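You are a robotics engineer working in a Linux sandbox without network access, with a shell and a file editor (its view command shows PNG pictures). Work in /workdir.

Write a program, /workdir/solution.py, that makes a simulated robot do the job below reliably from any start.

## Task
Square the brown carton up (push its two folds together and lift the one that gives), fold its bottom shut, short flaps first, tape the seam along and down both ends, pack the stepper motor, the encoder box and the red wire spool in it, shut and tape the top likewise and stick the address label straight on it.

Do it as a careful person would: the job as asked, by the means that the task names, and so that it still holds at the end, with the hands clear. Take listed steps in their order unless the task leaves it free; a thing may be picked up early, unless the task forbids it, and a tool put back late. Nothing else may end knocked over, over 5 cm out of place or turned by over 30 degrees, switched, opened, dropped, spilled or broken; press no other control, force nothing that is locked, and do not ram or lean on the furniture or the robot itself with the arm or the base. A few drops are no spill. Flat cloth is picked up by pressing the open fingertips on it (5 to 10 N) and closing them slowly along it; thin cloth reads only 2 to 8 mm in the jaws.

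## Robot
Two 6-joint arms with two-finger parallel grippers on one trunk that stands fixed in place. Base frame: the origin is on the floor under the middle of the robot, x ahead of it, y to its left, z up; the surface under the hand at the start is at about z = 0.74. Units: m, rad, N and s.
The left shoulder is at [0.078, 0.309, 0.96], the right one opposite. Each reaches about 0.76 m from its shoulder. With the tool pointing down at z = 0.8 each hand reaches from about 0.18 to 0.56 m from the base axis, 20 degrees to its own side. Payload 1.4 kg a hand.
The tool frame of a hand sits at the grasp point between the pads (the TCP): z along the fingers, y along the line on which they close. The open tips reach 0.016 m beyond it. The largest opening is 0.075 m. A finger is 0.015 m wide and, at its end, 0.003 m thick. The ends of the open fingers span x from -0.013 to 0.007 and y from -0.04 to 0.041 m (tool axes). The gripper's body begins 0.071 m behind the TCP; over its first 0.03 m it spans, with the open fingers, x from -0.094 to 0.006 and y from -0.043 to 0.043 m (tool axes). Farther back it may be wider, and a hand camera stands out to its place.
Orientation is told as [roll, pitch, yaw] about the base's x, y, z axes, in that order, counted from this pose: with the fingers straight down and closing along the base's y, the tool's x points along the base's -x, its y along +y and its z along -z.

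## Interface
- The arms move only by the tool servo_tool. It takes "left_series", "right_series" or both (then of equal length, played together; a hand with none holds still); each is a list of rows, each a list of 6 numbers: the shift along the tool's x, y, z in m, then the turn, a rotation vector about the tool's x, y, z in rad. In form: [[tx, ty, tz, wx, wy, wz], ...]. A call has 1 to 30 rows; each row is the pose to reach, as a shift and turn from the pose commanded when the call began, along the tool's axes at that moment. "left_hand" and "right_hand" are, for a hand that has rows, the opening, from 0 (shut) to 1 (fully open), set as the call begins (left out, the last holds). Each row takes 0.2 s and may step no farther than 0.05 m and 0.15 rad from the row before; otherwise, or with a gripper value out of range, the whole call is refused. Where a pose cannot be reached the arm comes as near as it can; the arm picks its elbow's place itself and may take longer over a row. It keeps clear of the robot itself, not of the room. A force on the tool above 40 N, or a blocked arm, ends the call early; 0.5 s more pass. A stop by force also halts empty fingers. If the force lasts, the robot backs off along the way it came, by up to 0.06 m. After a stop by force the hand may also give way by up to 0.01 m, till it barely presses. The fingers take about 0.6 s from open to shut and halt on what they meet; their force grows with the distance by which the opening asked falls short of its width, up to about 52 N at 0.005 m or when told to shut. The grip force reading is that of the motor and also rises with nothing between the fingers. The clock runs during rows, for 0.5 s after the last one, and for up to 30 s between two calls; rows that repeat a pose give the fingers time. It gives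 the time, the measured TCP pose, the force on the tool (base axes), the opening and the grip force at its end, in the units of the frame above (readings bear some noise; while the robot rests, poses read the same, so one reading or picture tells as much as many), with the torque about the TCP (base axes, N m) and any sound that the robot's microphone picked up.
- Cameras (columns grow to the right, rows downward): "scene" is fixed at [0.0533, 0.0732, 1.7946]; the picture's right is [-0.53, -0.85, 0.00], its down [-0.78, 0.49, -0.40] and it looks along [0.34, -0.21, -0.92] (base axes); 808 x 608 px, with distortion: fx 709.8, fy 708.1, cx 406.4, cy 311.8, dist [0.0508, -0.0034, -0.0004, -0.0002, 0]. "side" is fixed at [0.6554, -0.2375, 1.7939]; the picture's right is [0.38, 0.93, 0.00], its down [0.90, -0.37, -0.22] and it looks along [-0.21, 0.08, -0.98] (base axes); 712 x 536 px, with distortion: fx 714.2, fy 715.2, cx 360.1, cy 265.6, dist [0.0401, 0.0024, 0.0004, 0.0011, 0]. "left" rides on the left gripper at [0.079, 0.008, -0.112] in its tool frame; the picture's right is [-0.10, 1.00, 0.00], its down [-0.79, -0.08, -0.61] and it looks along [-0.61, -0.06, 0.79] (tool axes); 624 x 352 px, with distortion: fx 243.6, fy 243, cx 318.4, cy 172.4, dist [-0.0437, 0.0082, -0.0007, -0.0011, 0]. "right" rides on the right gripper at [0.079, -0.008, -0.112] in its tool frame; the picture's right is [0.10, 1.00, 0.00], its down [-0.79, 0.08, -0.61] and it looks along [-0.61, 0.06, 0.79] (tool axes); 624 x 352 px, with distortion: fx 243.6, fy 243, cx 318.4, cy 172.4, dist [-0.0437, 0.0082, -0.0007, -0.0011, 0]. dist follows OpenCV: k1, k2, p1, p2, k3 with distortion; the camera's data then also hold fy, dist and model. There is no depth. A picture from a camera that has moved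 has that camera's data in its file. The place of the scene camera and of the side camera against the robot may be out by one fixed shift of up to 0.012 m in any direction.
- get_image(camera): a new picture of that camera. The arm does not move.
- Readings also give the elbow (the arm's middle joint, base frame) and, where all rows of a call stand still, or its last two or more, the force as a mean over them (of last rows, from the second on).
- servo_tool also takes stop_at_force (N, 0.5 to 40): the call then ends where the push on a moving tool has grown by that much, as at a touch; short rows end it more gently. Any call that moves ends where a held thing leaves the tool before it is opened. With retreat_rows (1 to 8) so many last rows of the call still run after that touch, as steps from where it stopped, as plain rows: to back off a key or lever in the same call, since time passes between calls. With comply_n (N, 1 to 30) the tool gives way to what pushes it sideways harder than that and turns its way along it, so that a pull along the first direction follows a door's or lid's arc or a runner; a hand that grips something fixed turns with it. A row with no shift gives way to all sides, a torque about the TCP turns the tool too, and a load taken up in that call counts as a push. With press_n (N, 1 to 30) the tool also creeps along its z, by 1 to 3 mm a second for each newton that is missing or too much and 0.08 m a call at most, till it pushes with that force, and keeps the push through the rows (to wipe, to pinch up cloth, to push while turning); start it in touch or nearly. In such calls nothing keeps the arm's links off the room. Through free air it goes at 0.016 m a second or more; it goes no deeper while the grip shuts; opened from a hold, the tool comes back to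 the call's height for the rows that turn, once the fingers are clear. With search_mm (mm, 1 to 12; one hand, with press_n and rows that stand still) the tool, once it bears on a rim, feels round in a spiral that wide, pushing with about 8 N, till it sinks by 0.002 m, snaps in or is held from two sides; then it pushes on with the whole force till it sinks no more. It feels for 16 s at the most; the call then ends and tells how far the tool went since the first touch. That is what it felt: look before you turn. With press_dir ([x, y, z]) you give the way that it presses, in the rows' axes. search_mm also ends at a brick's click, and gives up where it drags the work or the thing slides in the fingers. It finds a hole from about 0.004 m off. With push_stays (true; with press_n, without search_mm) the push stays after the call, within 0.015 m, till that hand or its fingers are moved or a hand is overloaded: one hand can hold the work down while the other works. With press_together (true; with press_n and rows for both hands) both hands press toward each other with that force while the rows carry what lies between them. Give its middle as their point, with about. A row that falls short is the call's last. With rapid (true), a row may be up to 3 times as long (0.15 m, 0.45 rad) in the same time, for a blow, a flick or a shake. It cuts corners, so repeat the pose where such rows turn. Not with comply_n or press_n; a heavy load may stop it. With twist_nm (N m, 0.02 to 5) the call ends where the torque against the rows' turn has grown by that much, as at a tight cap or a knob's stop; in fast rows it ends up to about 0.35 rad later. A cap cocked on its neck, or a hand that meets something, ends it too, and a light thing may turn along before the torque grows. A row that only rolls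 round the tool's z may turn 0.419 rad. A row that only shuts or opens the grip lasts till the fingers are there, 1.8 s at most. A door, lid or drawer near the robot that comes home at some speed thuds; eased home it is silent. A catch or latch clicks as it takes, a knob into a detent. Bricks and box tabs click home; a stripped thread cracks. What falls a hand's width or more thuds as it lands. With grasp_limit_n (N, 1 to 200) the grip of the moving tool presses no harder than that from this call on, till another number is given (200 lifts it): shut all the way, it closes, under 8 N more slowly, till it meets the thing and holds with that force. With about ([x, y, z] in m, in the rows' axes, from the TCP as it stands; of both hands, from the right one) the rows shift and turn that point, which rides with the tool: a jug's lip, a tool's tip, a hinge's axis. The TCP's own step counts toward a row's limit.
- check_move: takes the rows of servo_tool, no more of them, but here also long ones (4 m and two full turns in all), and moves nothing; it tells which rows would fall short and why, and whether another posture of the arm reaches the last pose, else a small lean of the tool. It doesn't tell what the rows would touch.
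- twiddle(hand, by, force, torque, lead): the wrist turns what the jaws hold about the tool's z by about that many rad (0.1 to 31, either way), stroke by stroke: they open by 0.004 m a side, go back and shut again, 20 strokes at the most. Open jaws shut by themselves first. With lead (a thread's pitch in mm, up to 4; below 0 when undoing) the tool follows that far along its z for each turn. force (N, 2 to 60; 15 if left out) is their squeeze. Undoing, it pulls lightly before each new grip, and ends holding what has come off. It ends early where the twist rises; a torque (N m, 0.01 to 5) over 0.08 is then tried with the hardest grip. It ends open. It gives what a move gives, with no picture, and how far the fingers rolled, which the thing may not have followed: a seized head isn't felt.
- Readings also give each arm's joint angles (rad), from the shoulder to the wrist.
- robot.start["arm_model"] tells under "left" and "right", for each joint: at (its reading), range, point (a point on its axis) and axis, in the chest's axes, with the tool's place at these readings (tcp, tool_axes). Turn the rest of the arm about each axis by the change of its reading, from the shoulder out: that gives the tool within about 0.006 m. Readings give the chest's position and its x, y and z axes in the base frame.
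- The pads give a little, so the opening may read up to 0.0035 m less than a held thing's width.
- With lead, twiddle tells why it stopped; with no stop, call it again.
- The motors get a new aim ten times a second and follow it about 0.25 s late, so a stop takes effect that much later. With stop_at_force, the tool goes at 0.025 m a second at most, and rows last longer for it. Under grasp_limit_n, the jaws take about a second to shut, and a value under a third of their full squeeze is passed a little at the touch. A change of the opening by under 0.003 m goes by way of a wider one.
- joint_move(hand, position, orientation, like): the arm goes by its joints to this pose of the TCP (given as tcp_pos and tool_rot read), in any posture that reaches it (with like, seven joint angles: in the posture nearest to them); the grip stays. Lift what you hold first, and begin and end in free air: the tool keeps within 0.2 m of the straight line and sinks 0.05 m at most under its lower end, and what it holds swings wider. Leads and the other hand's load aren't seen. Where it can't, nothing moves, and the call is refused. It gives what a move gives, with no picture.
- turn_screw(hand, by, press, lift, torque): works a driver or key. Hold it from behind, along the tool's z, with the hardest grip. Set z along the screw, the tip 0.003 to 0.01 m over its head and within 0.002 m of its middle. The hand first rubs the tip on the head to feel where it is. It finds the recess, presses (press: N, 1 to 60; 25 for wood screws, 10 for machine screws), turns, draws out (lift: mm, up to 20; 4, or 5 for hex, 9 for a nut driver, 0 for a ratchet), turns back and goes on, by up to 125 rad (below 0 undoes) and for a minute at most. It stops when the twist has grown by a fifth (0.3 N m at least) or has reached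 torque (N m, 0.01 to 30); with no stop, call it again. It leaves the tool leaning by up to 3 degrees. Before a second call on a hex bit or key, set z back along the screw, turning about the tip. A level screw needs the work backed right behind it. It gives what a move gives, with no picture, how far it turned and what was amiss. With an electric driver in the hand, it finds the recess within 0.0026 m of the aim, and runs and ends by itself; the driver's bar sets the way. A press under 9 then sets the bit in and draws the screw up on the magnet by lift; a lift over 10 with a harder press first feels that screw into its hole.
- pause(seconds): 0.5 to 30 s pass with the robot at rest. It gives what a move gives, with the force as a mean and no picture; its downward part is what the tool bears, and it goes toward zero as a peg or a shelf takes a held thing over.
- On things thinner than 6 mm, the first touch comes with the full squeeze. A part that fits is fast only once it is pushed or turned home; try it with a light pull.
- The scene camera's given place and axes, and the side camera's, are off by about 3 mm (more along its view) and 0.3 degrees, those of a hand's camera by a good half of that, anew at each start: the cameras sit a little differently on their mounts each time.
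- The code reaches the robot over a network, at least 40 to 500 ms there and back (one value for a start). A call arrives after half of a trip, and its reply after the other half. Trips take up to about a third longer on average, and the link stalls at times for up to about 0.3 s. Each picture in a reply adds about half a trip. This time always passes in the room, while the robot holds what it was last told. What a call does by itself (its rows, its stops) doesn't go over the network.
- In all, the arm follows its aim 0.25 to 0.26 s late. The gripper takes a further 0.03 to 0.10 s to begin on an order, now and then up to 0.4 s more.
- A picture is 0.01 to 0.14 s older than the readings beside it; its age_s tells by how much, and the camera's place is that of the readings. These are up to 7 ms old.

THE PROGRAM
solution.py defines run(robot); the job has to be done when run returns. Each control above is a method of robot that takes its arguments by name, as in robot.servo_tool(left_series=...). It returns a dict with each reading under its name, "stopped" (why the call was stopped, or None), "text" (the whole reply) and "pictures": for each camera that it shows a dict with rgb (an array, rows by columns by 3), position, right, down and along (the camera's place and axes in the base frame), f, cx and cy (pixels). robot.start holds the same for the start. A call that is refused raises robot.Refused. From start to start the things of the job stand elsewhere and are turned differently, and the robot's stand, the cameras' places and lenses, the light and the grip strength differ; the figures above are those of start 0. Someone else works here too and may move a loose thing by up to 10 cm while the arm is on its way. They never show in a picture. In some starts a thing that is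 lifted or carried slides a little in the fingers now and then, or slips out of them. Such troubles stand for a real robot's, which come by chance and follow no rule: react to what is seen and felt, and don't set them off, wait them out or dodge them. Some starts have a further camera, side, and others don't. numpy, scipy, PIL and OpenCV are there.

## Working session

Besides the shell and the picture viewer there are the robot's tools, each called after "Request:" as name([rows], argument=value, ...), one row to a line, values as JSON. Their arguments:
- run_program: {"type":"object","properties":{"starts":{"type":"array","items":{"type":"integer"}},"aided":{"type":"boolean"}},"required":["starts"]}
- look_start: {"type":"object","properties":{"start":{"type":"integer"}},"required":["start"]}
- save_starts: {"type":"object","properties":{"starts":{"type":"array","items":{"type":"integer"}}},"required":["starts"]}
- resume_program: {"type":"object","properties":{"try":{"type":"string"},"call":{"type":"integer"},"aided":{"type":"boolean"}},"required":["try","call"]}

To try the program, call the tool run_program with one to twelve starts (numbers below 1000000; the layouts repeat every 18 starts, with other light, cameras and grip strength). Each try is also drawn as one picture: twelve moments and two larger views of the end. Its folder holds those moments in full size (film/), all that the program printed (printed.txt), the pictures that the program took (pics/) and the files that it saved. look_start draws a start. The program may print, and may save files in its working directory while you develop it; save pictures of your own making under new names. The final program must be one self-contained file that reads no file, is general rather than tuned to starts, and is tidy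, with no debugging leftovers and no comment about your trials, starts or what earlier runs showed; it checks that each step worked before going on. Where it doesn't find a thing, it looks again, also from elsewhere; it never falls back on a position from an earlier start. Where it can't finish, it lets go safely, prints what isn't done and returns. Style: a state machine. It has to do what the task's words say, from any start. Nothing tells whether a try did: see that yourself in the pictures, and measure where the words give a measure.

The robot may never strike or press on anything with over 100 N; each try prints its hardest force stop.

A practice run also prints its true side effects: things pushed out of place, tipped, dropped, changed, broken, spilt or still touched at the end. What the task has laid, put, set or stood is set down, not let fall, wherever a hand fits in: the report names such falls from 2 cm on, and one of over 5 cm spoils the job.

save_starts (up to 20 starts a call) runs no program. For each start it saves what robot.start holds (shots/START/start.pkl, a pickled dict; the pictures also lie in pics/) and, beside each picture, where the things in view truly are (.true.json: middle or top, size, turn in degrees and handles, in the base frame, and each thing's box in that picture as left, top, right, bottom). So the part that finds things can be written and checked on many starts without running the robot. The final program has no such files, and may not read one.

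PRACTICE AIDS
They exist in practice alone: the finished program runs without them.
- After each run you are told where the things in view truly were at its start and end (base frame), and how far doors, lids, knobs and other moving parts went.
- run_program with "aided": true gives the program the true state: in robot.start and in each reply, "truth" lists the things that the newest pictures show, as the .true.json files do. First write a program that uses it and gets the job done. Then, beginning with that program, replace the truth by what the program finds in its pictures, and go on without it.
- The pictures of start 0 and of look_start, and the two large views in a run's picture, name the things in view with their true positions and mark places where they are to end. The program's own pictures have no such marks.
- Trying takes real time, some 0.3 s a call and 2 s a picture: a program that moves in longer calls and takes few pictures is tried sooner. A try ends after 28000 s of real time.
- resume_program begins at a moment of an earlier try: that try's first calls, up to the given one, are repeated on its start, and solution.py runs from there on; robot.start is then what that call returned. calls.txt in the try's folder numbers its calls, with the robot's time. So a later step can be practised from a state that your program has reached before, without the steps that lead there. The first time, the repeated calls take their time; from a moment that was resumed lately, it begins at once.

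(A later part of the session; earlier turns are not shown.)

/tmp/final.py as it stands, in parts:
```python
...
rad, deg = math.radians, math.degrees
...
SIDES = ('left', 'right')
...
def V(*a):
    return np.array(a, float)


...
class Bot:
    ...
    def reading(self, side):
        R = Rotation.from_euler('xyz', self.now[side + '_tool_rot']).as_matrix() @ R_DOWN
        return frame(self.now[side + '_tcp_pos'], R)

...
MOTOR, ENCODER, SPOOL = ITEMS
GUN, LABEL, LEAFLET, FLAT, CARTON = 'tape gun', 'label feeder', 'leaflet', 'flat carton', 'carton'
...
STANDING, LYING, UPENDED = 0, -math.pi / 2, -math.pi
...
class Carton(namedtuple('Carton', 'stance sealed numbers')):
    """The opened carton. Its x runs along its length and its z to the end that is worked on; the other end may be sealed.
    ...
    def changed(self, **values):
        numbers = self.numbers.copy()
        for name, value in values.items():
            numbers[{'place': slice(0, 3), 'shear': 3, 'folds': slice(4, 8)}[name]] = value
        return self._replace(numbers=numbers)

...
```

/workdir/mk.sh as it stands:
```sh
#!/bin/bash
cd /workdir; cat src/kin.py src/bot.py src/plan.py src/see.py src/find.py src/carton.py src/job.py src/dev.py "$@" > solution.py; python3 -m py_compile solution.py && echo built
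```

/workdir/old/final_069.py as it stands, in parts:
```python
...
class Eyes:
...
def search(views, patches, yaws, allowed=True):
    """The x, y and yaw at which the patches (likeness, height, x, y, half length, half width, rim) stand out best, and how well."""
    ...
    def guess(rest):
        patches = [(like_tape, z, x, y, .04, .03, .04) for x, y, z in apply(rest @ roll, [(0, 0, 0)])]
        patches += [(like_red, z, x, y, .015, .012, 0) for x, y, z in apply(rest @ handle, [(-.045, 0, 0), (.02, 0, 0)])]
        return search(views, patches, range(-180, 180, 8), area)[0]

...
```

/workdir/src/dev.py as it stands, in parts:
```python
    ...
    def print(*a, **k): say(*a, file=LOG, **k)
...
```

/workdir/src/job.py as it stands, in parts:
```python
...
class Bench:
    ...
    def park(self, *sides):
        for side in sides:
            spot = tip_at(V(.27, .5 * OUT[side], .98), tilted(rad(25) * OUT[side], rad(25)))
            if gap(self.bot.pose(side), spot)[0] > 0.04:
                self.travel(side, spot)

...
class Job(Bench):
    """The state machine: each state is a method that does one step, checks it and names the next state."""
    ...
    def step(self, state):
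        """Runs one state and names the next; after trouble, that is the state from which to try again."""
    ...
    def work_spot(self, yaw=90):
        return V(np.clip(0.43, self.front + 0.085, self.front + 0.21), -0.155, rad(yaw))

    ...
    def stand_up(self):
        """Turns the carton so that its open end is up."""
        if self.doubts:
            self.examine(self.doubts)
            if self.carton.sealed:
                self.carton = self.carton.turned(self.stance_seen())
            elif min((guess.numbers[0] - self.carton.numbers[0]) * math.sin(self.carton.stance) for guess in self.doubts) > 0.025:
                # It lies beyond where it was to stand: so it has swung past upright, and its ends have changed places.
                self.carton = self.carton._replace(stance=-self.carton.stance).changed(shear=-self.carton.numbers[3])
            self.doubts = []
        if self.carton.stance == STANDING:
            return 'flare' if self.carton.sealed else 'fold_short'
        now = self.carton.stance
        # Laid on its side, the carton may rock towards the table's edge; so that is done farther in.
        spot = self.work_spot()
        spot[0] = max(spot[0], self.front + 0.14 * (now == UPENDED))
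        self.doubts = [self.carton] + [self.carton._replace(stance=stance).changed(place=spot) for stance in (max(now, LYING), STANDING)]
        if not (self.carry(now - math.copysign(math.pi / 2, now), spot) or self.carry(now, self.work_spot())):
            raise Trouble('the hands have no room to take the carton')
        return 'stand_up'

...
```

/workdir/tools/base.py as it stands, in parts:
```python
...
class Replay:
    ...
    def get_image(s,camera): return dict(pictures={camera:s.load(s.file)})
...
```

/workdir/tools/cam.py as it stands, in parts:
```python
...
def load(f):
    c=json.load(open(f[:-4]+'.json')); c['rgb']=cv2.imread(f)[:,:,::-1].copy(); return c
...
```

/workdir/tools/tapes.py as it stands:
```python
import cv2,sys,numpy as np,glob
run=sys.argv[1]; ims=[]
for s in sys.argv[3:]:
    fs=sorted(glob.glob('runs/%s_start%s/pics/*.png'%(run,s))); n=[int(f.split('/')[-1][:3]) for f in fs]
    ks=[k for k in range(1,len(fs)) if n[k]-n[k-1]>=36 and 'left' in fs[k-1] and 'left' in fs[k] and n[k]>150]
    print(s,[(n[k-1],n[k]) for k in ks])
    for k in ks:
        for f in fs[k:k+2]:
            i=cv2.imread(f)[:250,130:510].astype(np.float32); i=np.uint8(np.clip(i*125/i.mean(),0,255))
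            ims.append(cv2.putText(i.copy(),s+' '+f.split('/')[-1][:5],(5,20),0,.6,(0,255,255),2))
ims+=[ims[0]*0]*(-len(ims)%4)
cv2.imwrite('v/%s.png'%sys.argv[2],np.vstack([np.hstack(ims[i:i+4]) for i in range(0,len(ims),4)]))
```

View /workdir/v/a.png

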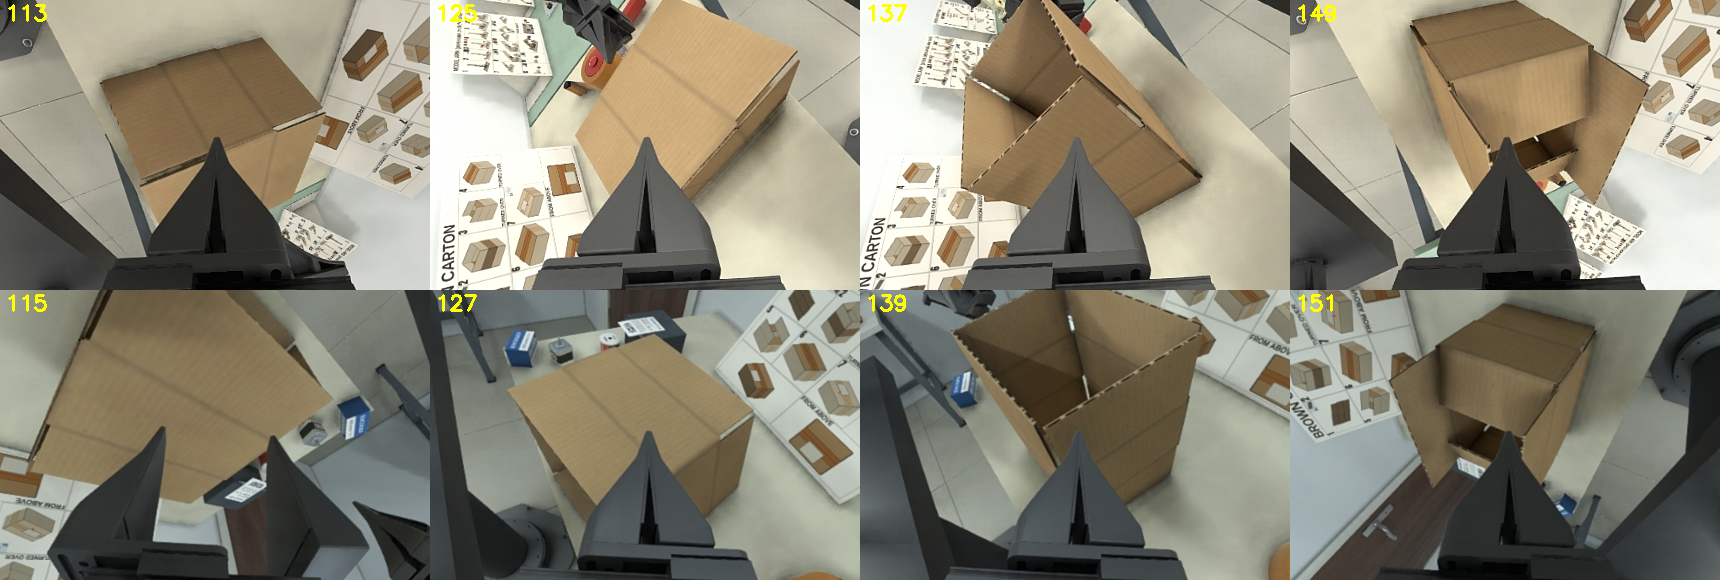

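```bash
cd /workdir && python3 - <<'E'
import glob
fs=[f.split('/')[-1] for f in sorted(glob.glob('runs/069_start280/pics/*.png')) if '/000_' not in f]
L=[l.split() for l in open('runs/069_start280/calls.txt') if 'get_image' in l]
print([(f[:5],l[0]) for f,l in zip(fs,L)][19:26])
E
cat > solution.py <<'E'
def run(robot):
    r = robot.get_image(camera='scene')
    for t in r['truth']:
        if t['name'] == 'brown carton' or 'wall' in t['name']: print(t['name'], t['centre'], t.get('tilt'), t.get('now'))
E
cat > tools/su.py <<'E'
import glob,re
for f in sorted(glob.glob('/workdir/runs/0[3-6]*_start*/log.txt')):
    B=open(f).read().split('\n== '); names=[b.split('\n')[0].split()[-1] if b.strip() else '' for b in B]
    if 'fold_short' not in names or 'square_up' not in names: continue
    k=names.index('fold_short'); n=names[:k].count('stand_up')
    if n>2:
        print(f.split('/')[3],n)
        i=names.index('stand_up')
        for b in B[i-1:k]:
            for l in b.split('\n'):
                if ' fit ' in l: print('   ',l[:120])
E
python3 tools/su.py | tail -50; grep -l fold_short runs/0[3-6]*/log.txt | wc -l
```

```text
[('113_l', '90'), ('115_r', '92'), ('125_l', '100'), ('127_r', '102'), ('137_l', '110'), ('139_r', '112'), ('149_l', '120')]
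054_start206 3
    #115 fit carton share 0.67 err 7,0,-1 [-10   0   0   0   0]C483,-123,742 y-89 t0 lb:5 rw:78 
    #115 fit carton share 0.67 err 7,0,-1 [-10   0   0   0   0]=
    #119 fit carton share 0.80 err 3,-1,0 [-11   0  -1   0  -2]lb:5 rw:78 
    #129 fit carton share 0.84 err 5,-5,1 [-11   4  -3   8  -2]C493,-149,742 y-88 t0 lb:5 rw:78 
    #139 fit carton share 0.80 err 9,-4,-1 [1 3 0 3 3]=
68
```

Request:
resume_program(try="069_start280", call=102, aided=true)

```text
start 280: the program ran to its end; ended at 197 s after 1 calls; force stops 0; side effects: none; picture: runs/070_start280/film.png
truly, at the start (base frame, m): brown carton middle [0.45, -0.11, 0.742], turned -90.0 degrees; stepper motor middle [0.615, 0.005, 0.77], turned -65.0 degrees; brown carton inside top [0.41, -0.11, 0.823], turned -90.0 degrees; encoder box middle [0.308, 0.22, 0.762], turned 65.0 degrees; red wire spool middle [0.505, 0.165, 0.759], turned 92.0 degrees; address label middle [0.575, 0.145, 0.815], turned -90.0 degrees; brown carton front bottom flap middle [0.364, -0.11, 0.742], turned to 0.0 degrees (shut 90.0, open 0.0); brown carton left bottom flap middle [0.368, -0.08, 0.748], turned to 0.0 degrees (shut 90.0, open 0.0); brown carton back bottom flap middle [0.364, -0.27, 0.751], turned to 0.0 degrees (shut 90.0, open 0.0); brown carton left wall middle [0.45, -0.08, 0.748], turned to 2.0 degrees (shut 90.0, open 0.0); brown carton right bottom flap middle [0.368, -0.3, 0.745], turned to -0.0 degrees (shut 90.0, open 0.0); brown carton back wall middle [0.45, -0.27, 0.751], turned to 178.0 degrees (shut 90.0, open 0.0); brown carton right wall middle [0.45, -0.3, 0.745], turned to 2.0 degrees (shut 90.0, open 0.0); brown carton left top flap middle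 [0.532, -0.08, 0.748], turned to 0.0 degrees (shut 90.0, open 0.0); brown carton front top flap middle [0.536, -0.11, 0.742], turned to 0.0 degrees (shut 90.0, open 0.0); brown carton back top flap middle [0.536, -0.27, 0.751], turned to 0.0 degrees (shut 90.0, open 0.0)
truly, at the end (base frame, m): brown carton middle [0.409, -0.149, 0.897], turned -77.0 degrees; stepper motor middle [0.387, 0.181, 0.77], turned -75.0 degrees; brown carton inside top [0.448, -0.14, 0.815], turned -77.0 degrees; encoder box middle [0.308, 0.22, 0.762], turned 65.0 degrees; red wire spool middle [0.507, 0.175, 0.759], turned 89.0 degrees; address label middle [0.575, 0.145, 0.815], turned -90.0 degrees; brown carton front top flap middle [0.325, -0.168, 0.897], turned to 0.1 degrees (shut 90.0, open 0.0); brown carton right top flap middle [0.36, -0.302, 0.82], turned to -0.0 degrees (shut 90.0, open 0.0); brown carton front bottom flap middle [0.493, -0.129, 0.896], turned to 0.3 degrees (shut 90.0, open 0.0); brown carton left wall middle [0.39, -0.066, 0.818], turned to 70.9 degrees (shut 90.0, open 0.0); brown carton right wall middle [0.44, -0.283, 0.82], turned to 70.9 degrees (shut 90.0, open 0.0); brown carton left bottom flap middle [0.47, -0.047, 0.818], turned to -0.0 degrees (shut 90.0, open 0.0); brown carton left top flap middle [0.309, -0.084, 0.818], turned to -0.0 degrees (shut 90.0, open 0.0); brown carton right bottom flap middle [0.52, -0.265, 0.82], turned to 0.0 degrees (shut 90.0, open 0.0); brown carton back top flap middle [0.337, -0.219, 0.743], turned to 1.2 degrees (shut 90.0, open 0.0); brown carton back wall middle [0.421, -0.2, 0.742], turned to 109.1 degrees (shut 90.0, open 0.0)
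truly, parts that move: brown carton front bottom flap turns from 90 (shut) to 0 (open) degrees: 0 at the start, 0 to 0.3 on the way, 0.3 at the end; brown carton left bottom flap turns from 90 (shut) to 0 (open) degrees: 0 at the start, 0 to 0 on the way, -0 at the end; brown carton back bottom flap turns from 90 (shut) to 0 (open) degrees: 0 at the start, 0 to 0.2 on the way, 0.2 at the end; brown carton left wall turns from 90 (shut) to 0 (open) degrees: 2 at the start, 2 to 135 on the way, 70.9 at the end; brown carton right bottom flap turns from 90 (shut) to 0 (open) degrees: -0 at the start, -0 to -0 on the way, 0 at the end; brown carton back wall turns from 90 (shut) to 0 (open) degrees: 178 at the start, 45 to 178 on the way, 109.1 at the end; brown carton right wall turns from 90 (shut) to 0 (open) degrees: 2 at the start, 2 to 135 on the way, 70.9 at the end; brown carton left top flap turns from 90 (shut) to 0 (open) degrees: 0 at the start, 0 to 0 on the way, -0 at the end
brown carton [0.409, -0.149, 0.897] 180 None
brown carton left wall [0.39, -0.066, 0.818] None 70.9
brown carton right wall [0.44, -0.283, 0.82] None 70.9
brown carton back wall [0.421, -0.2, 0.742] None 109.1
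```

```bash
cd /workdir && cp old/final_069.py solution.py; python3 - <<'E'
import glob,re
# lying / standing states round the first stand_up in all logged runs
import collections
sh=[];xs=[]
for f in sorted(glob.glob('/workdir/runs/0[2-6]*_start*/log.txt')):
    B=open(f).read().split('\n== '); names=[b.split('\n')[0].split()[-1] if b.strip() else '' for b in B]
    if 'stand_up' not in names or 'square_up' not in names: continue
    i=names.index('stand_up'); k=names.index('fold_short') if 'fold_short' in names else len(names)
    l=[l for l in B[i-1].split('\n') if ' fit ' in l]
    if l:
        m=re.search(r'\[\s*(-?\d+)',l[-1]); r=re.findall(r'rw:(\d+)',B[i-1])
        if m: sh.append(int(m[1]))
    if names[i:k].count('stand_up')>2:
        print(f.split('/')[3],[ (re.search(r'\[\s*(-?\d+)',l) or [0,''])[1]+' '+(re.search(r'C\S+ y\S+ t\S+',l) or [''])[0] for b in B[i-1:k][:4] for l in b.split('\n') if ' fit ' in l])
print(sorted(collections.Counter(sh).items()))
E
sed -n 1052,1068p solution.py
```

```text
040_start0 ['-13 C382,-183,742 y-91 t0', '-7 C384,-24,742 y-59 t0', '-11 C384,-24,742 y-59 t0', '-6 C384,-24,742 y-59 t0', '-11 C384,-24,742 y-59 t0', '-19 C384,-24,742 y-59 t0', '-50 C384,-24,742 y-59 t0', '-50 C384,-24,742 y-59 t0']
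041_start0 ['-13 C377,-188,742 y-89 t0', '-14 C476,-172,742 y-83 t0', '-11 C476,-172,742 y-83 t0', '-9 C484,-180,742 y-83 t0']
041_start10 ['-13 C411,-136,742 y-89 t0', '-11 C473,-181,742 y-89 t0', '-11 C447,-174,742 y-94 t0']
041_start3 ['-13 C417,-139,742 y-87 t0', '-12 C463,-162,742 y-86 t0', '-13 C475,-160,742 y-86 t0']
054_start206 ['-10 C483,-123,742 y-89 t0', '-10 ', '-11 ', '-11 C493,-149,742 y-88 t0', '1 ']
[(-15, 2), (-14, 8), (-13, 28), (-12, 16), (-11, 6), (-10, 2), (-9, 1), (-7, 2), (-6, 3), (-5, 2), (-4, 2), (-2, 1)]
    def walls(self):
        """The middle of each wall's inner face, with x pointing out."""
        shear = self.numbers[3]
        across = SHORT * level(math.pi / 2 + shear)
        return [frame(LONG * EX, Rz(shear)), frame(-across, Rz(-math.pi / 2)), frame(-LONG * EX, Rz(math.pi + shear)), frame(across, Rz(math.pi / 2))]

    def panels(self):
        """Walls and flaps in the carton's own frame."""
        panels = []
        for k, wall in enumerate(self.walls()):
            width = LONG if k % 2 else SHORT
            panels.append((wall @ frame([BOARD / 2, 0, 0]), V(BOARD / 2, width, WALL / 2)))
            for end, fold in ((1, self.numbers[4 + k]), (-1, self.sealed * math.pi / 2)):
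                hinge = wall @ frame([0, 0, end * WALL / 2], Ry(-end * fold))
                panels.append((hinge @ frame([BOARD / 2, 0, end * FLAP / 2]), V(BOARD / 2, width - .002, FLAP / 2)))
        return panels
```

```bash
cd /workdir && python3 - <<'E'
import re
s=open('src/job.py').read()
a=s.index("            elif min((guess.numbers[0] - self.carton.numbers[0])"); b=s.index("                self.carton = self.carton._replace(stance=-self.carton.stance)")
s=s[:a]+"""            elif self.carton.stance != STANDING and self.carton.numbers[3] * self.doubts[0].numbers[3] < 0:
                # Its walls lean the other way than before: so it has swung past upright, and its ends have changed places.
"""+s[b:]
old="        self.doubts = [self.carton] + [self.carton._replace(stance=stance).changed(place=spot) for stance in (max(now, LYING), STANDING)]\n"
assert s.count(old)==1
s=s.replace(old,"""        stances = (max(now, LYING), STANDING) if self.carton.sealed else (now, STANDING, -now)
        self.doubts = [self.carton] + [self.carton._replace(stance=stance).changed(place=spot) for stance in stances]
""")
open('src/job.py','w').write(s)
E
python3 final.py; diff old/final_069.py solution.py; cp solution.py old/final_072.py; sed -n 1104,1112p solution.py; sed -n 642,649p solution.py
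cat >> solution.py <<'E'


def run(robot):
    import pickle
    class R:
        Refused = robot.Refused
        start = dict(pickle.load(open('/workdir/shots/280/start.pkl', 'rb')), **{k: v for k, v in robot.start.items() if k not in ('pictures', 'arm_model')})
        def __getattr__(self, k): return getattr(robot, k)
    first = R(); first.start = pickle.load(open('/workdir/shots/280/start.pkl', 'rb'))
    j = Job(first); b = j.bot; b.now = R.start; b.sent = {s: b.reading(s) for s in SIDES}; b.adrift = set(SIDES)
    j.places = {GUN: V(.494, -.511, rad(10)), LABEL: V(.575, .145, rad(-180)), MOTOR: V(.387, .181, rad(-75)), ENCODER: V(.308, .22, rad(65)), SPOOL: V(.507, .175, 0), LEAFLET: V(.66, -.21, 0)}
    j.front, j.left, j.right, j.gun_home = .278, .33, -.63, j.places[GUN]
    j.park(*SIDES)
    c = Carton(LYING, False, np.r_[.41, -.14, rad(90), rad(-13), np.zeros(4)]); spot = j.work_spot()
    j.doubts = [c] + [c._replace(stance=s).changed(place=spot) for s in (LYING, STANDING, -LYING)]; j.carton = j.doubts[2]
    state = 'stand_up'
    while state == 'stand_up':
        state = j.step(state); d = (j.doubts or [j.carton])[0]
        print(state, deg(d.stance), d.numbers[:2].round(3), np.degrees(d.numbers[2:4]).round())
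E
```

```text
undefined set()
2329 lines, longest 167 over 150: 15
1834,1835c1834,1835
<             elif min((guess.numbers[0] - self.carton.numbers[0]) * math.sin(self.carton.stance) for guess in self.doubts) > 0.025:
<                 # It lies beyond where it was to stand: so it has swung past upright, and its ends have changed places.
---
>             elif self.carton.stance != STANDING and self.carton.numbers[3] * self.doubts[0].numbers[3] < 0:
>                 # Its walls lean the other way than before: so it has swung past upright, and its ends have changed places.
1844c1844,1845
<         self.doubts = [self.carton] + [self.carton._replace(stance=stance).changed(place=spot) for stance in (max(now, LYING), STANDING)]
---
>         stances = (max(now, LYING), STANDING) if self.carton.sealed else (now, STANDING, -now)
>         self.doubts = [self.carton] + [self.carton._replace(stance=stance).changed(place=spot) for stance in stances]
class Bench:
    """What is known of the table, and the ways of moving over it and looking at it."""

    def __init__(self, robot):
        self.bot = Bot(robot)
        self.eyes = Eyes(self.bot)
        self.places, self.rests, self.carton, self.examined, self.views = {}, {}, None, None, []
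        self.front = self.left = self.right = None

    def __init__(self, bot):
        self.bot = bot
        self.fixed = [c for c in ('scene', 'side') if c in bot.robot.start['pictures']]
        self.errors = np.zeros(self.ALL)
        self.doubt = np.diag(np.r_[self.ON_HAND, self.ON_HAND, self.FIXED, self.FIXED] ** 2)
        self.cast = {camera: np.zeros(2) for camera in self.CAMERAS}
        self.mount = {side: inv(bot.reading(side)) @ View(side, bot.robot.start['pictures'][side]).told for side in SIDES}
```

Request:
save_starts(starts=[280])

```text
shots/280: start.pkl, pics/000_scene.true.json, pics/000_right.true.json, pics/000_left.true.json, pics/000_side.true.json
```

Request:
resume_program(try="069_start280", call=101, aided=true)

```text
start 280: the program ran to its end; ended at 239 s after 18 calls; force stops 0; side effects: none; picture: runs/072_start280/film.png
truly, at the start (base frame, m): brown carton middle [0.45, -0.11, 0.742], turned -90.0 degrees; stepper motor middle [0.615, 0.005, 0.77], turned -65.0 degrees; brown carton inside top [0.41, -0.11, 0.823], turned -90.0 degrees; encoder box middle [0.308, 0.22, 0.762], turned 65.0 degrees; red wire spool middle [0.505, 0.165, 0.759], turned 92.0 degrees; address label middle [0.575, 0.145, 0.815], turned -90.0 degrees; brown carton front bottom flap middle [0.364, -0.11, 0.742], turned to 0.0 degrees (shut 90.0, open 0.0); brown carton left bottom flap middle [0.368, -0.08, 0.748], turned to 0.0 degrees (shut 90.0, open 0.0); brown carton back bottom flap middle [0.364, -0.27, 0.751], turned to 0.0 degrees (shut 90.0, open 0.0); brown carton left wall middle [0.45, -0.08, 0.748], turned to 2.0 degrees (shut 90.0, open 0.0); brown carton right bottom flap middle [0.368, -0.3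, 0.745], turned to -0.0 degrees (shut 90.0, open 0.0); brown carton back wall middle [0.45, -0.27, 0.751], turned to 178.0 degrees (shut 90.0, open 0.0); brown carton right wall middle [0.45, -0.3, 0.745], turned to 2.0 degrees (shut 90.0, open 0.0); brown carton left top flap middle [0.532, -0.08, 0.748], turned to 0.0 degrees (shut 90.0, open 0.0); brown carton front top flap middle [0.536, -0.11, 0.742], turned to 0.0 degrees (shut 90.0, open 0.0); brown carton back top flap middle [0.536, -0.27, 0.751], turned to 0.0 degrees (shut 90.0, open 0.0)
truly, at the end (base frame, m): brown carton middle [0.349, -0.149, 0.866], turned -100.0 degrees; stepper motor middle [0.387, 0.181, 0.77], turned -75.0 degrees; brown carton inside top [0.43, -0.163, 0.906], turned -100.0 degrees; encoder box middle [0.308, 0.22, 0.762], turned 65.0 degrees; red wire spool middle [0.507, 0.175, 0.759], turned 89.0 degrees; address label middle [0.575, 0.145, 0.815], turned -90.0 degrees; brown carton left bottom flap middle [0.451, -0.048, 0.949], turned to 0.1 degrees (shut 90.0, open 0.0); brown carton right bottom flap middle [0.41, -0.267, 0.949], turned to 1.3 degrees (shut 90.0, open 0.0); brown carton front bottom flap middle [0.349, -0.149, 0.953], turned to 0.3 degrees (shut 90.0, open 0.0); brown carton left wall middle [0.451, -0.048, 0.866], turned to 93.8 degrees (shut 90.0, open 0.0); brown carton right wall middle [0.41, -0.268, 0.866], turned to 93.8 degrees (shut 90.0, open 0.0); brown carton back bottom flap middle [0.512, -0.167, 0.953], turned to 0.2 degrees (shut 90.0, open 0.0); brown carton left top flap middle [0.451, -0.048, 0.784], turned to -0.0 degrees (shut 90.0, open 0.0); brown carton back wall middle [0.512, -0.167, 0.866], turned to 86.2 degrees (shut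 90.0, open 0.0); brown carton front top flap middle [0.349, -0.149, 0.78], turned to 0.1 degrees (shut 90.0, open 0.0); brown carton right top flap middle [0.41, -0.268, 0.784], turned to -0.0 degrees (shut 90.0, open 0.0)
truly, parts that move: brown carton front bottom flap turns from 90 (shut) to 0 (open) degrees: 0 at the start, 0 to 0.3 on the way, 0.3 at the end; brown carton left bottom flap turns from 90 (shut) to 0 (open) degrees: 0 at the start, 0 to 0.1 on the way, 0.1 at the end; brown carton back bottom flap turns from 90 (shut) to 0 (open) degrees: 0 at the start, 0 to 0.2 on the way, 0.2 at the end; brown carton left wall turns from 90 (shut) to 0 (open) degrees: 2 at the start, 2 to 135 on the way, 93.8 at the end; brown carton right bottom flap turns from 90 (shut) to 0 (open) degrees: -0 at the start, -0 to 2.2 on the way, 1.3 at the end; brown carton back wall turns from 90 (shut) to 0 (open) degrees: 178 at the start, 45 to 178 on the way, 86.2 at the end; brown carton right wall turns from 90 (shut) to 0 (open) degrees: 2 at the start, 2 to 135 on the way, 93.8 at the end; brown carton left top flap turns from 90 (shut) to 0 (open) degrees: 0 at the start, 0 to 0 on the way, -0 at the end
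stand_up 90.0 [ 0.405 -0.161] [100. -16.]
fold_short 0.0 [ 0.434 -0.153] [80.  3.]
```

```bash
cd /workdir && cp solution.py exp/resume280.py; cp old/final_072.py solution.py
```

```text
(no output)
```

```bash
cd /workdir && cmp solution.py old/final_072.py && python3 tools/tapes.py 069 a $(seq 275 285) 287 && python3 - <<'E'
import cv2,numpy as np
i=cv2.imread('/workdir/v/a.png'); n=i.shape[0]//250; k=(n+1)//2
b=np.zeros((k*250,)+i.shape[1:],np.uint8); b[:(n-k)*250]=i[k*250:]
cv2.imwrite('/workdir/v/a.png',cv2.resize(np.hstack([i[:k*250],b]),None,fx=.62,fy=.62,interpolation=cv2.INTER_AREA))
E
```

```text
275 [(199, 246), (260, 304), (521, 564)]
276 [(294, 338), (658, 701)]
277 [(230, 275), (461, 503)]
278 [(260, 305), (517, 561)]
279 [(224, 268), (451, 494)]
280 [(202, 246), (433, 475)]
281 [(242, 284), (443, 485)]
282 [(246, 289), (515, 556)]
283 [(222, 268), (458, 501)]
284 [(257, 303), (474, 518)]
285 [(238, 281), (459, 501)]
287 [(363, 404), (628, 669)]
```

View /workdir/v/a.png

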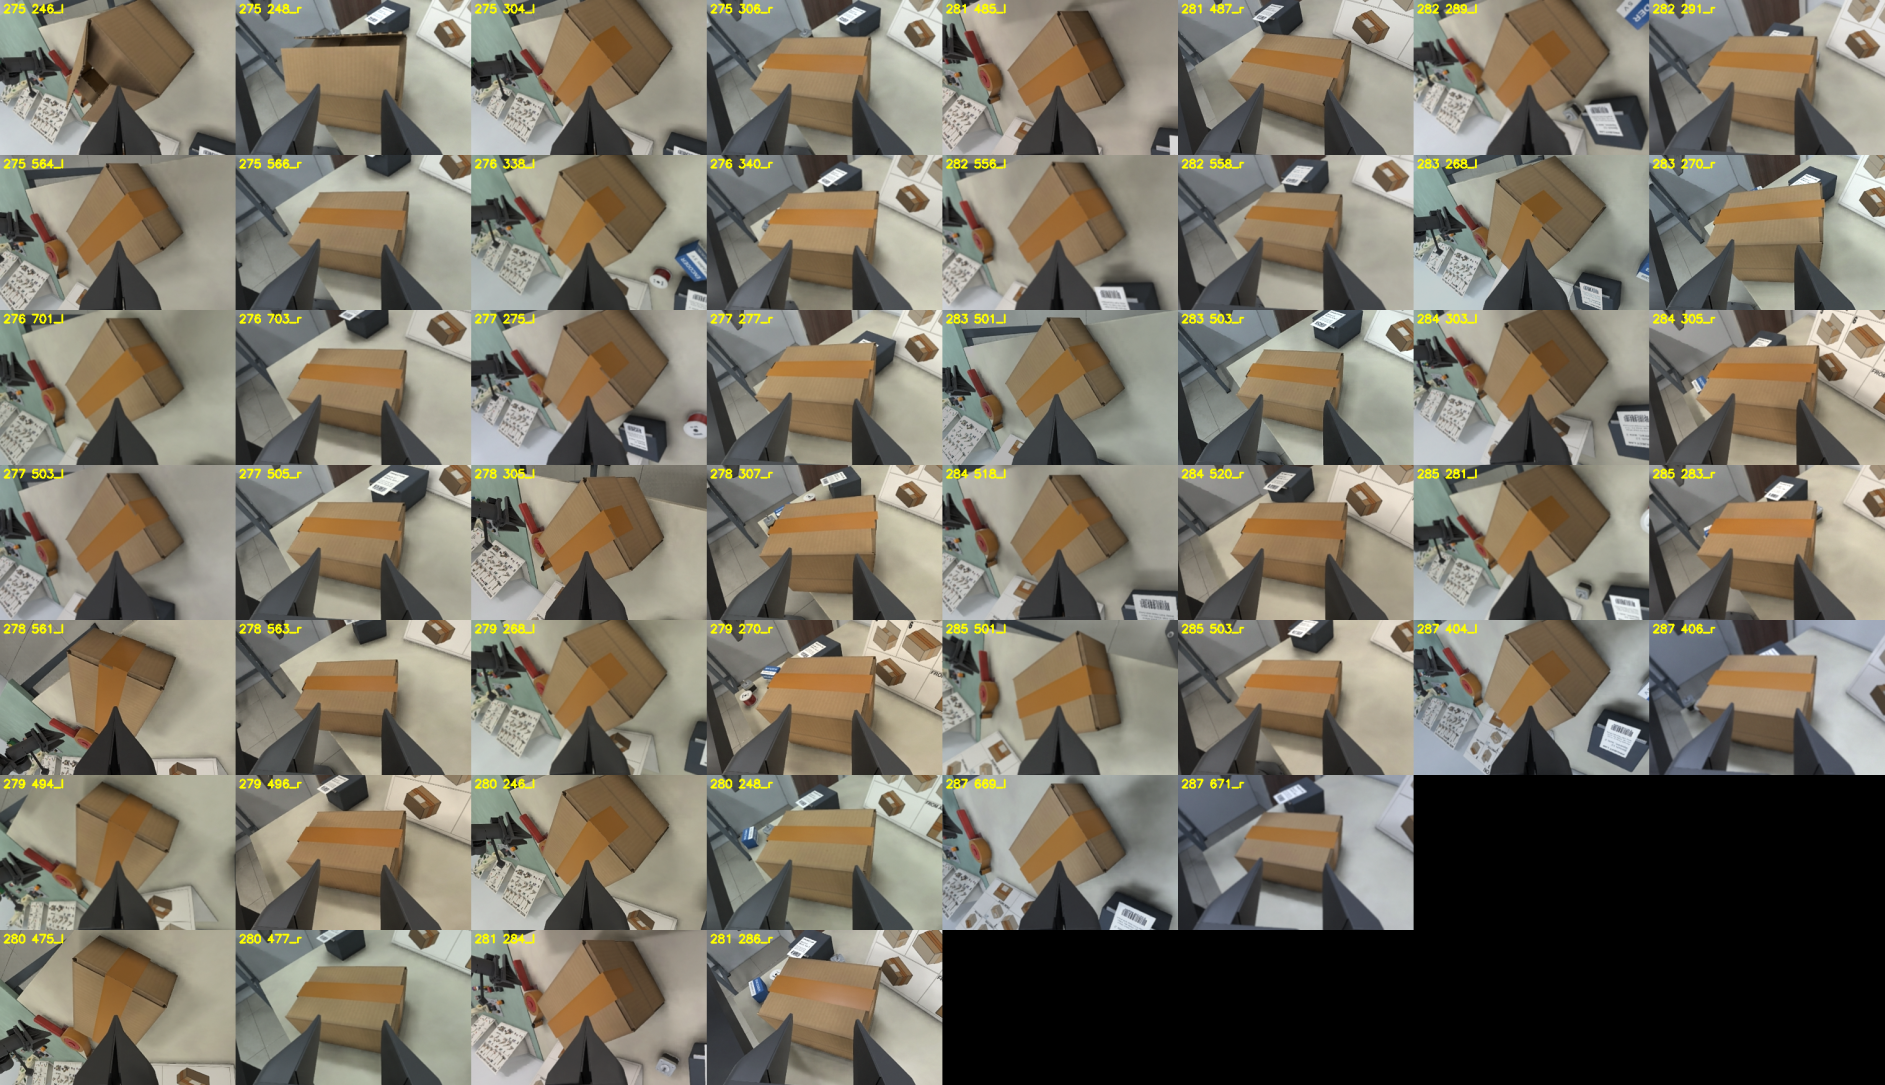

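Request:
run_program(starts=[286,288,289,290,291,292,293,294,295,296,297,298])

```text
start 286: the program ran to its end; ended at 1122 s after 538 calls; force stops 1, the hardest at 40 N; side effects: none; picture: runs/073_start286/film.png
truly, at the start (base frame, m): brown carton middle [0.563, -0.174, 0.742], turned -110.0 degrees; stepper motor middle [0.453, 0.028, 0.77], turned 120.0 degrees; brown carton inside top [0.526, -0.161, 0.823], turned -110.0 degrees; encoder box middle [0.33, -0.117, 0.762], turned -124.0 degrees; red wire spool middle [0.346, 0.133, 0.759], turned 93.0 degrees; address label middle [0.58, 0.056, 0.815], turned -61.0 degrees; brown carton back bottom flap middle [0.428, -0.295, 0.751], turned to 0.0 degrees (shut 90.0, open 0.0); brown carton right bottom flap middle [0.422, -0.325, 0.745], turned to -0.0 degrees (shut 90.0, open 0.0); brown carton front bottom flap middle [0.482, -0.145, 0.742], turned to 0.0 degrees (shut 90.0, open 0.0); brown carton back wall middle [0.509, -0.324, 0.751], turned to 178.0 degrees (shut 90.0, open 0.0); brown carton left bottom flap middle [0.496, -0.118, 0.748], turned to 0.0 degrees (shut 90.0, open 0.0); brown carton left wall middle [0.574, -0.146, 0.748], turned to 2.0 degrees (shut 90.0, open 0.0); brown carton back top flap middle [0.591, -0.354, 0.751], turned to 0.0 degrees (shut 90.0, open 0.0); brown carton front top flap middle [0.645, -0.203, 0.742], turned to 0.0 degrees (shut 90.0, open 0.0); brown carton left top flap middle [0.651, -0.174, 0.748], turned to 0.0 degrees (shut 90.0, open 0.0); red tape gun middle [0.494, -0.561, 0.769], turned 10.0 degrees
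truly, at the end (base frame, m): brown carton middle [0.485, -0.211, 0.787], turned -70.0 degrees; stepper motor middle [0.386, -0.164, 0.777], turned 10.0 degrees; brown carton inside top [0.409, -0.238, 0.748], turned -70.0 degrees; encoder box middle [0.425, -0.303, 0.77], turned 120.0 degrees; red wire spool middle [0.406, -0.231, 0.764], turned 118.0 degrees; address label middle [0.367, -0.23, 0.835], turned -159.0 degrees; brown carton right top flap middle [0.433, -0.305, 0.829], turned to 89.7 degrees (shut 90.0, open 0.0); brown carton back top flap middle [0.37, -0.252, 0.833], turned to 90.0 degrees (shut 90.0, open 0.0); brown carton right wall middle [0.446, -0.344, 0.787], turned to 89.8 degrees (shut 90.0, open 0.0); brown carton back wall middle [0.331, -0.266, 0.787], turned to 90.2 degrees (shut 90.0, open 0.0); red tape gun middle [0.507, -0.559, 0.769], turned 18.0 degrees; brown carton front top flap middle [0.447, -0.224, 0.833], turned to 90.0 degrees (shut 90.0, open 0.0); brown carton back bottom flap middle [0.37, -0.252, 0.742], turned to 90.0 degrees (shut 90.0, open 0.0); brown carton left top flap middle [0.384, -0.171, 0.829], turned to 89.7 degrees (shut 90.0, open 0.0); brown carton front bottom flap middle [0.447, -0.224, 0.742], turned to 90.0 degrees (shut 90.0, open 0.0); brown carton left bottom flap middle [0.384, -0.171, 0.745], turned to 89.7 degrees (shut 90.0, open 0.0)
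truly, parts that move: brown carton back bottom flap turns from 90 (shut) to 0 (open) degrees: 0 at the start, 0 to 90.3 on the way, 90 at the end; brown carton right bottom flap turns from 90 (shut) to 0 (open) degrees: -0 at the start, -0 to 139.8 on the way, 89.7 at the end; brown carton front bottom flap turns from 90 (shut) to 0 (open) degrees: 0 at the start, -0.1 to 90.3 on the way, 90 at the end; brown carton back wall turns from 90 (shut) to 0 (open) degrees: 178 at the start, 45 to 178 on the way, 90.2 at the end; brown carton left bottom flap turns from 90 (shut) to 0 (open) degrees: 0 at the start, 0 to 131.5 on the way, 89.7 at the end; brown carton left wall turns from 90 (shut) to 0 (open) degrees: 2 at the start, 2 to 135 on the way, 89.8 at the end; brown carton back top flap turns from 90 (shut) to 0 (open) degrees: 0 at the start, 0 to 90.3 on the way, 90 at the end; brown carton front top flap turns from 90 (shut) to 0 (open) degrees: 0 at the start, -2.8 to 90.3 on the way, 90 at the end

start 288: the program ran to its end; ended at 963 s after 492 calls; force stops 0; side effects: none; picture: runs/073_start288/film.png
truly, at the start (base frame, m): brown carton middle [0.403, -0.182, 0.742], turned -102.0 degrees; stepper motor middle [0.262, 0.188, 0.77], turned -16.0 degrees; brown carton inside top [0.364, -0.174, 0.823], turned -102.0 degrees; encoder box middle [0.319, 0.038, 0.762], turned -28.0 degrees; red wire spool middle [0.429, 0.018, 0.759], turned 152.0 degrees; address label middle [0.541, 0.103, 0.815], turned -97.0 degrees; brown carton back bottom flap middle [0.286, -0.321, 0.751], turned to 0.0 degrees (shut 90.0, open 0.0); brown carton front bottom flap middle [0.318, -0.164, 0.742], turned to 0.0 degrees (shut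 90.0, open 0.0); brown carton left bottom flap middle [0.328, -0.136, 0.748], turned to 0.0 degrees (shut 90.0, open 0.0); brown carton back wall middle [0.371, -0.338, 0.751], turned to 178.0 degrees (shut 90.0, open 0.0); brown carton left wall middle [0.409, -0.152, 0.748], turned to 2.0 degrees (shut 90.0, open 0.0); brown carton back top flap middle [0.455, -0.356, 0.751], turned to 0.0 degrees (shut 90.0, open 0.0); brown carton front top flap middle [0.487, -0.199, 0.742], turned to 0.0 degrees (shut 90.0, open 0.0); brown carton left top flap middle [0.49, -0.169, 0.748], turned to 0.0 degrees (shut 90.0, open 0.0); red tape gun middle [0.444, -0.561, 0.769], turned 10.0 degrees; carton leaflet middle [0.723, -0.229, 0.873], turned -79.0 degrees
truly, at the end (base frame, m): brown carton middle [0.503, -0.114, 0.787], turned -56.0 degrees; stepper motor middle [0.397, -0.1, 0.777], turned 24.0 degrees; brown carton inside top [0.435, -0.16, 0.748], turned -56.0 degrees; encoder box middle [0.466, -0.216, 0.77], turned -46.0 degrees; red wire spool middle [0.421, -0.153, 0.765], turned 40.0 degrees; address label middle [0.453, -0.125, 0.835], turned -146.0 degrees; red tape gun middle [0.447, -0.569, 0.769], turned 14.0 degrees; brown carton back wall middle [0.371, -0.211, 0.787], turned to 92.4 degrees (shut 90.0, open 0.0); brown carton back top flap middle [0.405, -0.188, 0.833], turned to 90.0 degrees (shut 90.0, open 0.0); brown carton right top flap middle [0.476, -0.222, 0.829], turned to 89.9 degrees (shut 90.0, open 0.0); brown carton right wall middle [0.5, -0.255, 0.787], turned to 87.6 degrees (shut 90.0, open 0.0); brown carton back bottom flap middle [0.405, -0.188, 0.742], turned to 90.0 degrees (shut 90.0, open 0.0); brown carton front top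 flap middle [0.469, -0.137, 0.833], turned to 90.2 degrees (shut 90.0, open 0.0); brown carton left top flap middle [0.398, -0.103, 0.829], turned to 89.9 degrees (shut 90.0, open 0.0)
truly, parts that move: brown carton back bottom flap turns from 90 (shut) to 0 (open) degrees: 0 at the start, 0 to 90.3 on the way, 90 at the end; brown carton front bottom flap turns from 90 (shut) to 0 (open) degrees: 0 at the start, 0 to 90.3 on the way, 90 at the end; brown carton left bottom flap turns from 90 (shut) to 0 (open) degrees: 0 at the start, 0 to 130.3 on the way, 89.7 at the end; brown carton back wall turns from 90 (shut) to 0 (open) degrees: 178 at the start, 45 to 178 on the way, 92.4 at the end; brown carton left wall turns from 90 (shut) to 0 (open) degrees: 2 at the start, 2 to 135 on the way, 87.6 at the end; brown carton back top flap turns from 90 (shut) to 0 (open) degrees: 0 at the start, 0 to 90.3 on the way, 90 at the end; brown carton front top flap turns from 90 (shut) to 0 (open) degrees: 0 at the start, -2.2 to 90.3 on the way, 90.2 at the end; brown carton left top flap turns from 90 (shut) to 0 (open) degrees: 0 at the start, -66.8 to 116.8 on the way, 89.9 at the end
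pack: the stepper motor is no longer where it was seen

start 289: the program ran to its end; ended at 1891 s after 819 calls; force stops 0; side effects: none; picture: runs/073_start289/film.png
truly, at the start (base frame, m): brown carton middle [0.359, -0.122, 0.742], turned -81.0 degrees; stepper motor middle [0.3, 0.215, 0.77], turned -160.0 degrees; brown carton inside top [0.32, -0.128, 0.823], turned -81.0 degrees; encoder box middle [0.247, 0.125, 0.762], turned 59.0 degrees; red wire spool middle [0.359, 0.117, 0.759], turned -27.0 degrees; address label middle [0.51, 0.14, 0.815], turned -104.0 degrees; brown carton left bottom flap middle [0.273, -0.105, 0.748], turned to 0.0 degrees (shut 90.0, open 0.0); brown carton left wall middle [0.354, -0.092, 0.748], turned to 2.0 degrees (shut 90.0, open 0.0); brown carton front bottom flap middle [0.274, -0.135, 0.742], turned to 0.0 degrees (shut 90.0, open 0.0); brown carton left top flap middle [0.436, -0.08, 0.748], turned to 0.0 degrees (shut 90.0, open 0.0); brown carton front top flap middle [0.444, -0.109, 0.742], turned to 0.0 degrees (shut 90.0, open 0.0); brown carton back bottom flap middle [0.298, -0.293, 0.751], turned to 0.0 degrees (shut 90.0, open 0.0); brown carton back wall middle [0.383, -0.28, 0.751], turned to 178.0 degrees (shut 90.0, open 0.0); brown carton back top flap middle [0.469, -0.267, 0.751], turned to 0.0 degrees (shut 90.0, open 0.0); label feeder middle [0.545, 0.131, 0.777], turned -104.0 degrees; carton leaflet middle [0.7, -0.181, 0.873], turned -84.0 degrees
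truly, at the end (base frame, m): brown carton middle [0.454, -0.118, 0.787], turned -57.0 degrees; stepper motor middle [0.341, -0.094, 0.777], turned -156.0 degrees; brown carton inside top [0.385, -0.162, 0.748], turned -57.0 degrees; encoder box middle [0.408, -0.219, 0.77], turned -50.0 degrees; red wire spool middle [0.374, -0.14, 0.765], turned 46.0 degrees; address label middle [0.399, -0.119, 0.835], turned -151.0 degrees; red tape gun middle [0.404, -0.516, 0.769], turned 13.0 degrees; brown carton right top flap middle [0.423, -0.222, 0.829], turned to 90.0 degrees (shut 90.0, open 0.0); brown carton back wall middle [0.316, -0.207, 0.787], turned to 90.2 degrees (shut 90.0, open 0.0); brown carton right wall middle [0.445, -0.257, 0.787], turned to 89.8 degrees (shut 90.0, open 0.0); brown carton back top flap middle [0.35, -0.185, 0.833], turned to 90.0 degrees (shut 90.0, open 0.0); brown carton back bottom flap middle [0.35, -0.185, 0.742], turned to 90.0 degrees (shut 90.0, open 0.0); brown carton front top flap middle [0.419, -0.14, 0.833], turned to 90.3 degrees (shut 90.0, open 0.0); brown carton left top flap middle [0.346, -0.103, 0.829], turned to 90.0 degrees (shut 90.0, open 0.0)
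truly, parts that move: brown carton left bottom flap turns from 90 (shut) to 0 (open) degrees: 0 at the start, 0 to 129 on the way, 89.7 at the end; brown carton left wall turns from 90 (shut) to 0 (open) degrees: 2 at the start, 2 to 135 on the way, 89.8 at the end; brown carton front bottom flap turns from 90 (shut) to 0 (open) degrees: 0 at the start, 0 to 90.3 on the way, 90 at the end; brown carton left top flap turns from 90 (shut) to 0 (open) degrees: 0 at the start, -78.6 to 118.2 on the way, 90 at the end; brown carton front top flap turns from 90 (shut) to 0 (open) degrees: 0 at the start, -10.7 to 90.3 on the way, 90.3 at the end; brown carton back bottom flap turns from 90 (shut) to 0 (open) degrees: 0 at the start, 0 to 90.3 on the way, 90 at the end; brown carton back wall turns from 90 (shut) to 0 (open) degrees: 178 at the start, 45 to 178 on the way, 90.2 at the end; brown carton back top flap turns from 90 (shut) to 0 (open) degrees: 0 at the start, -0.7 to 90.3 on the way, 90 at the end
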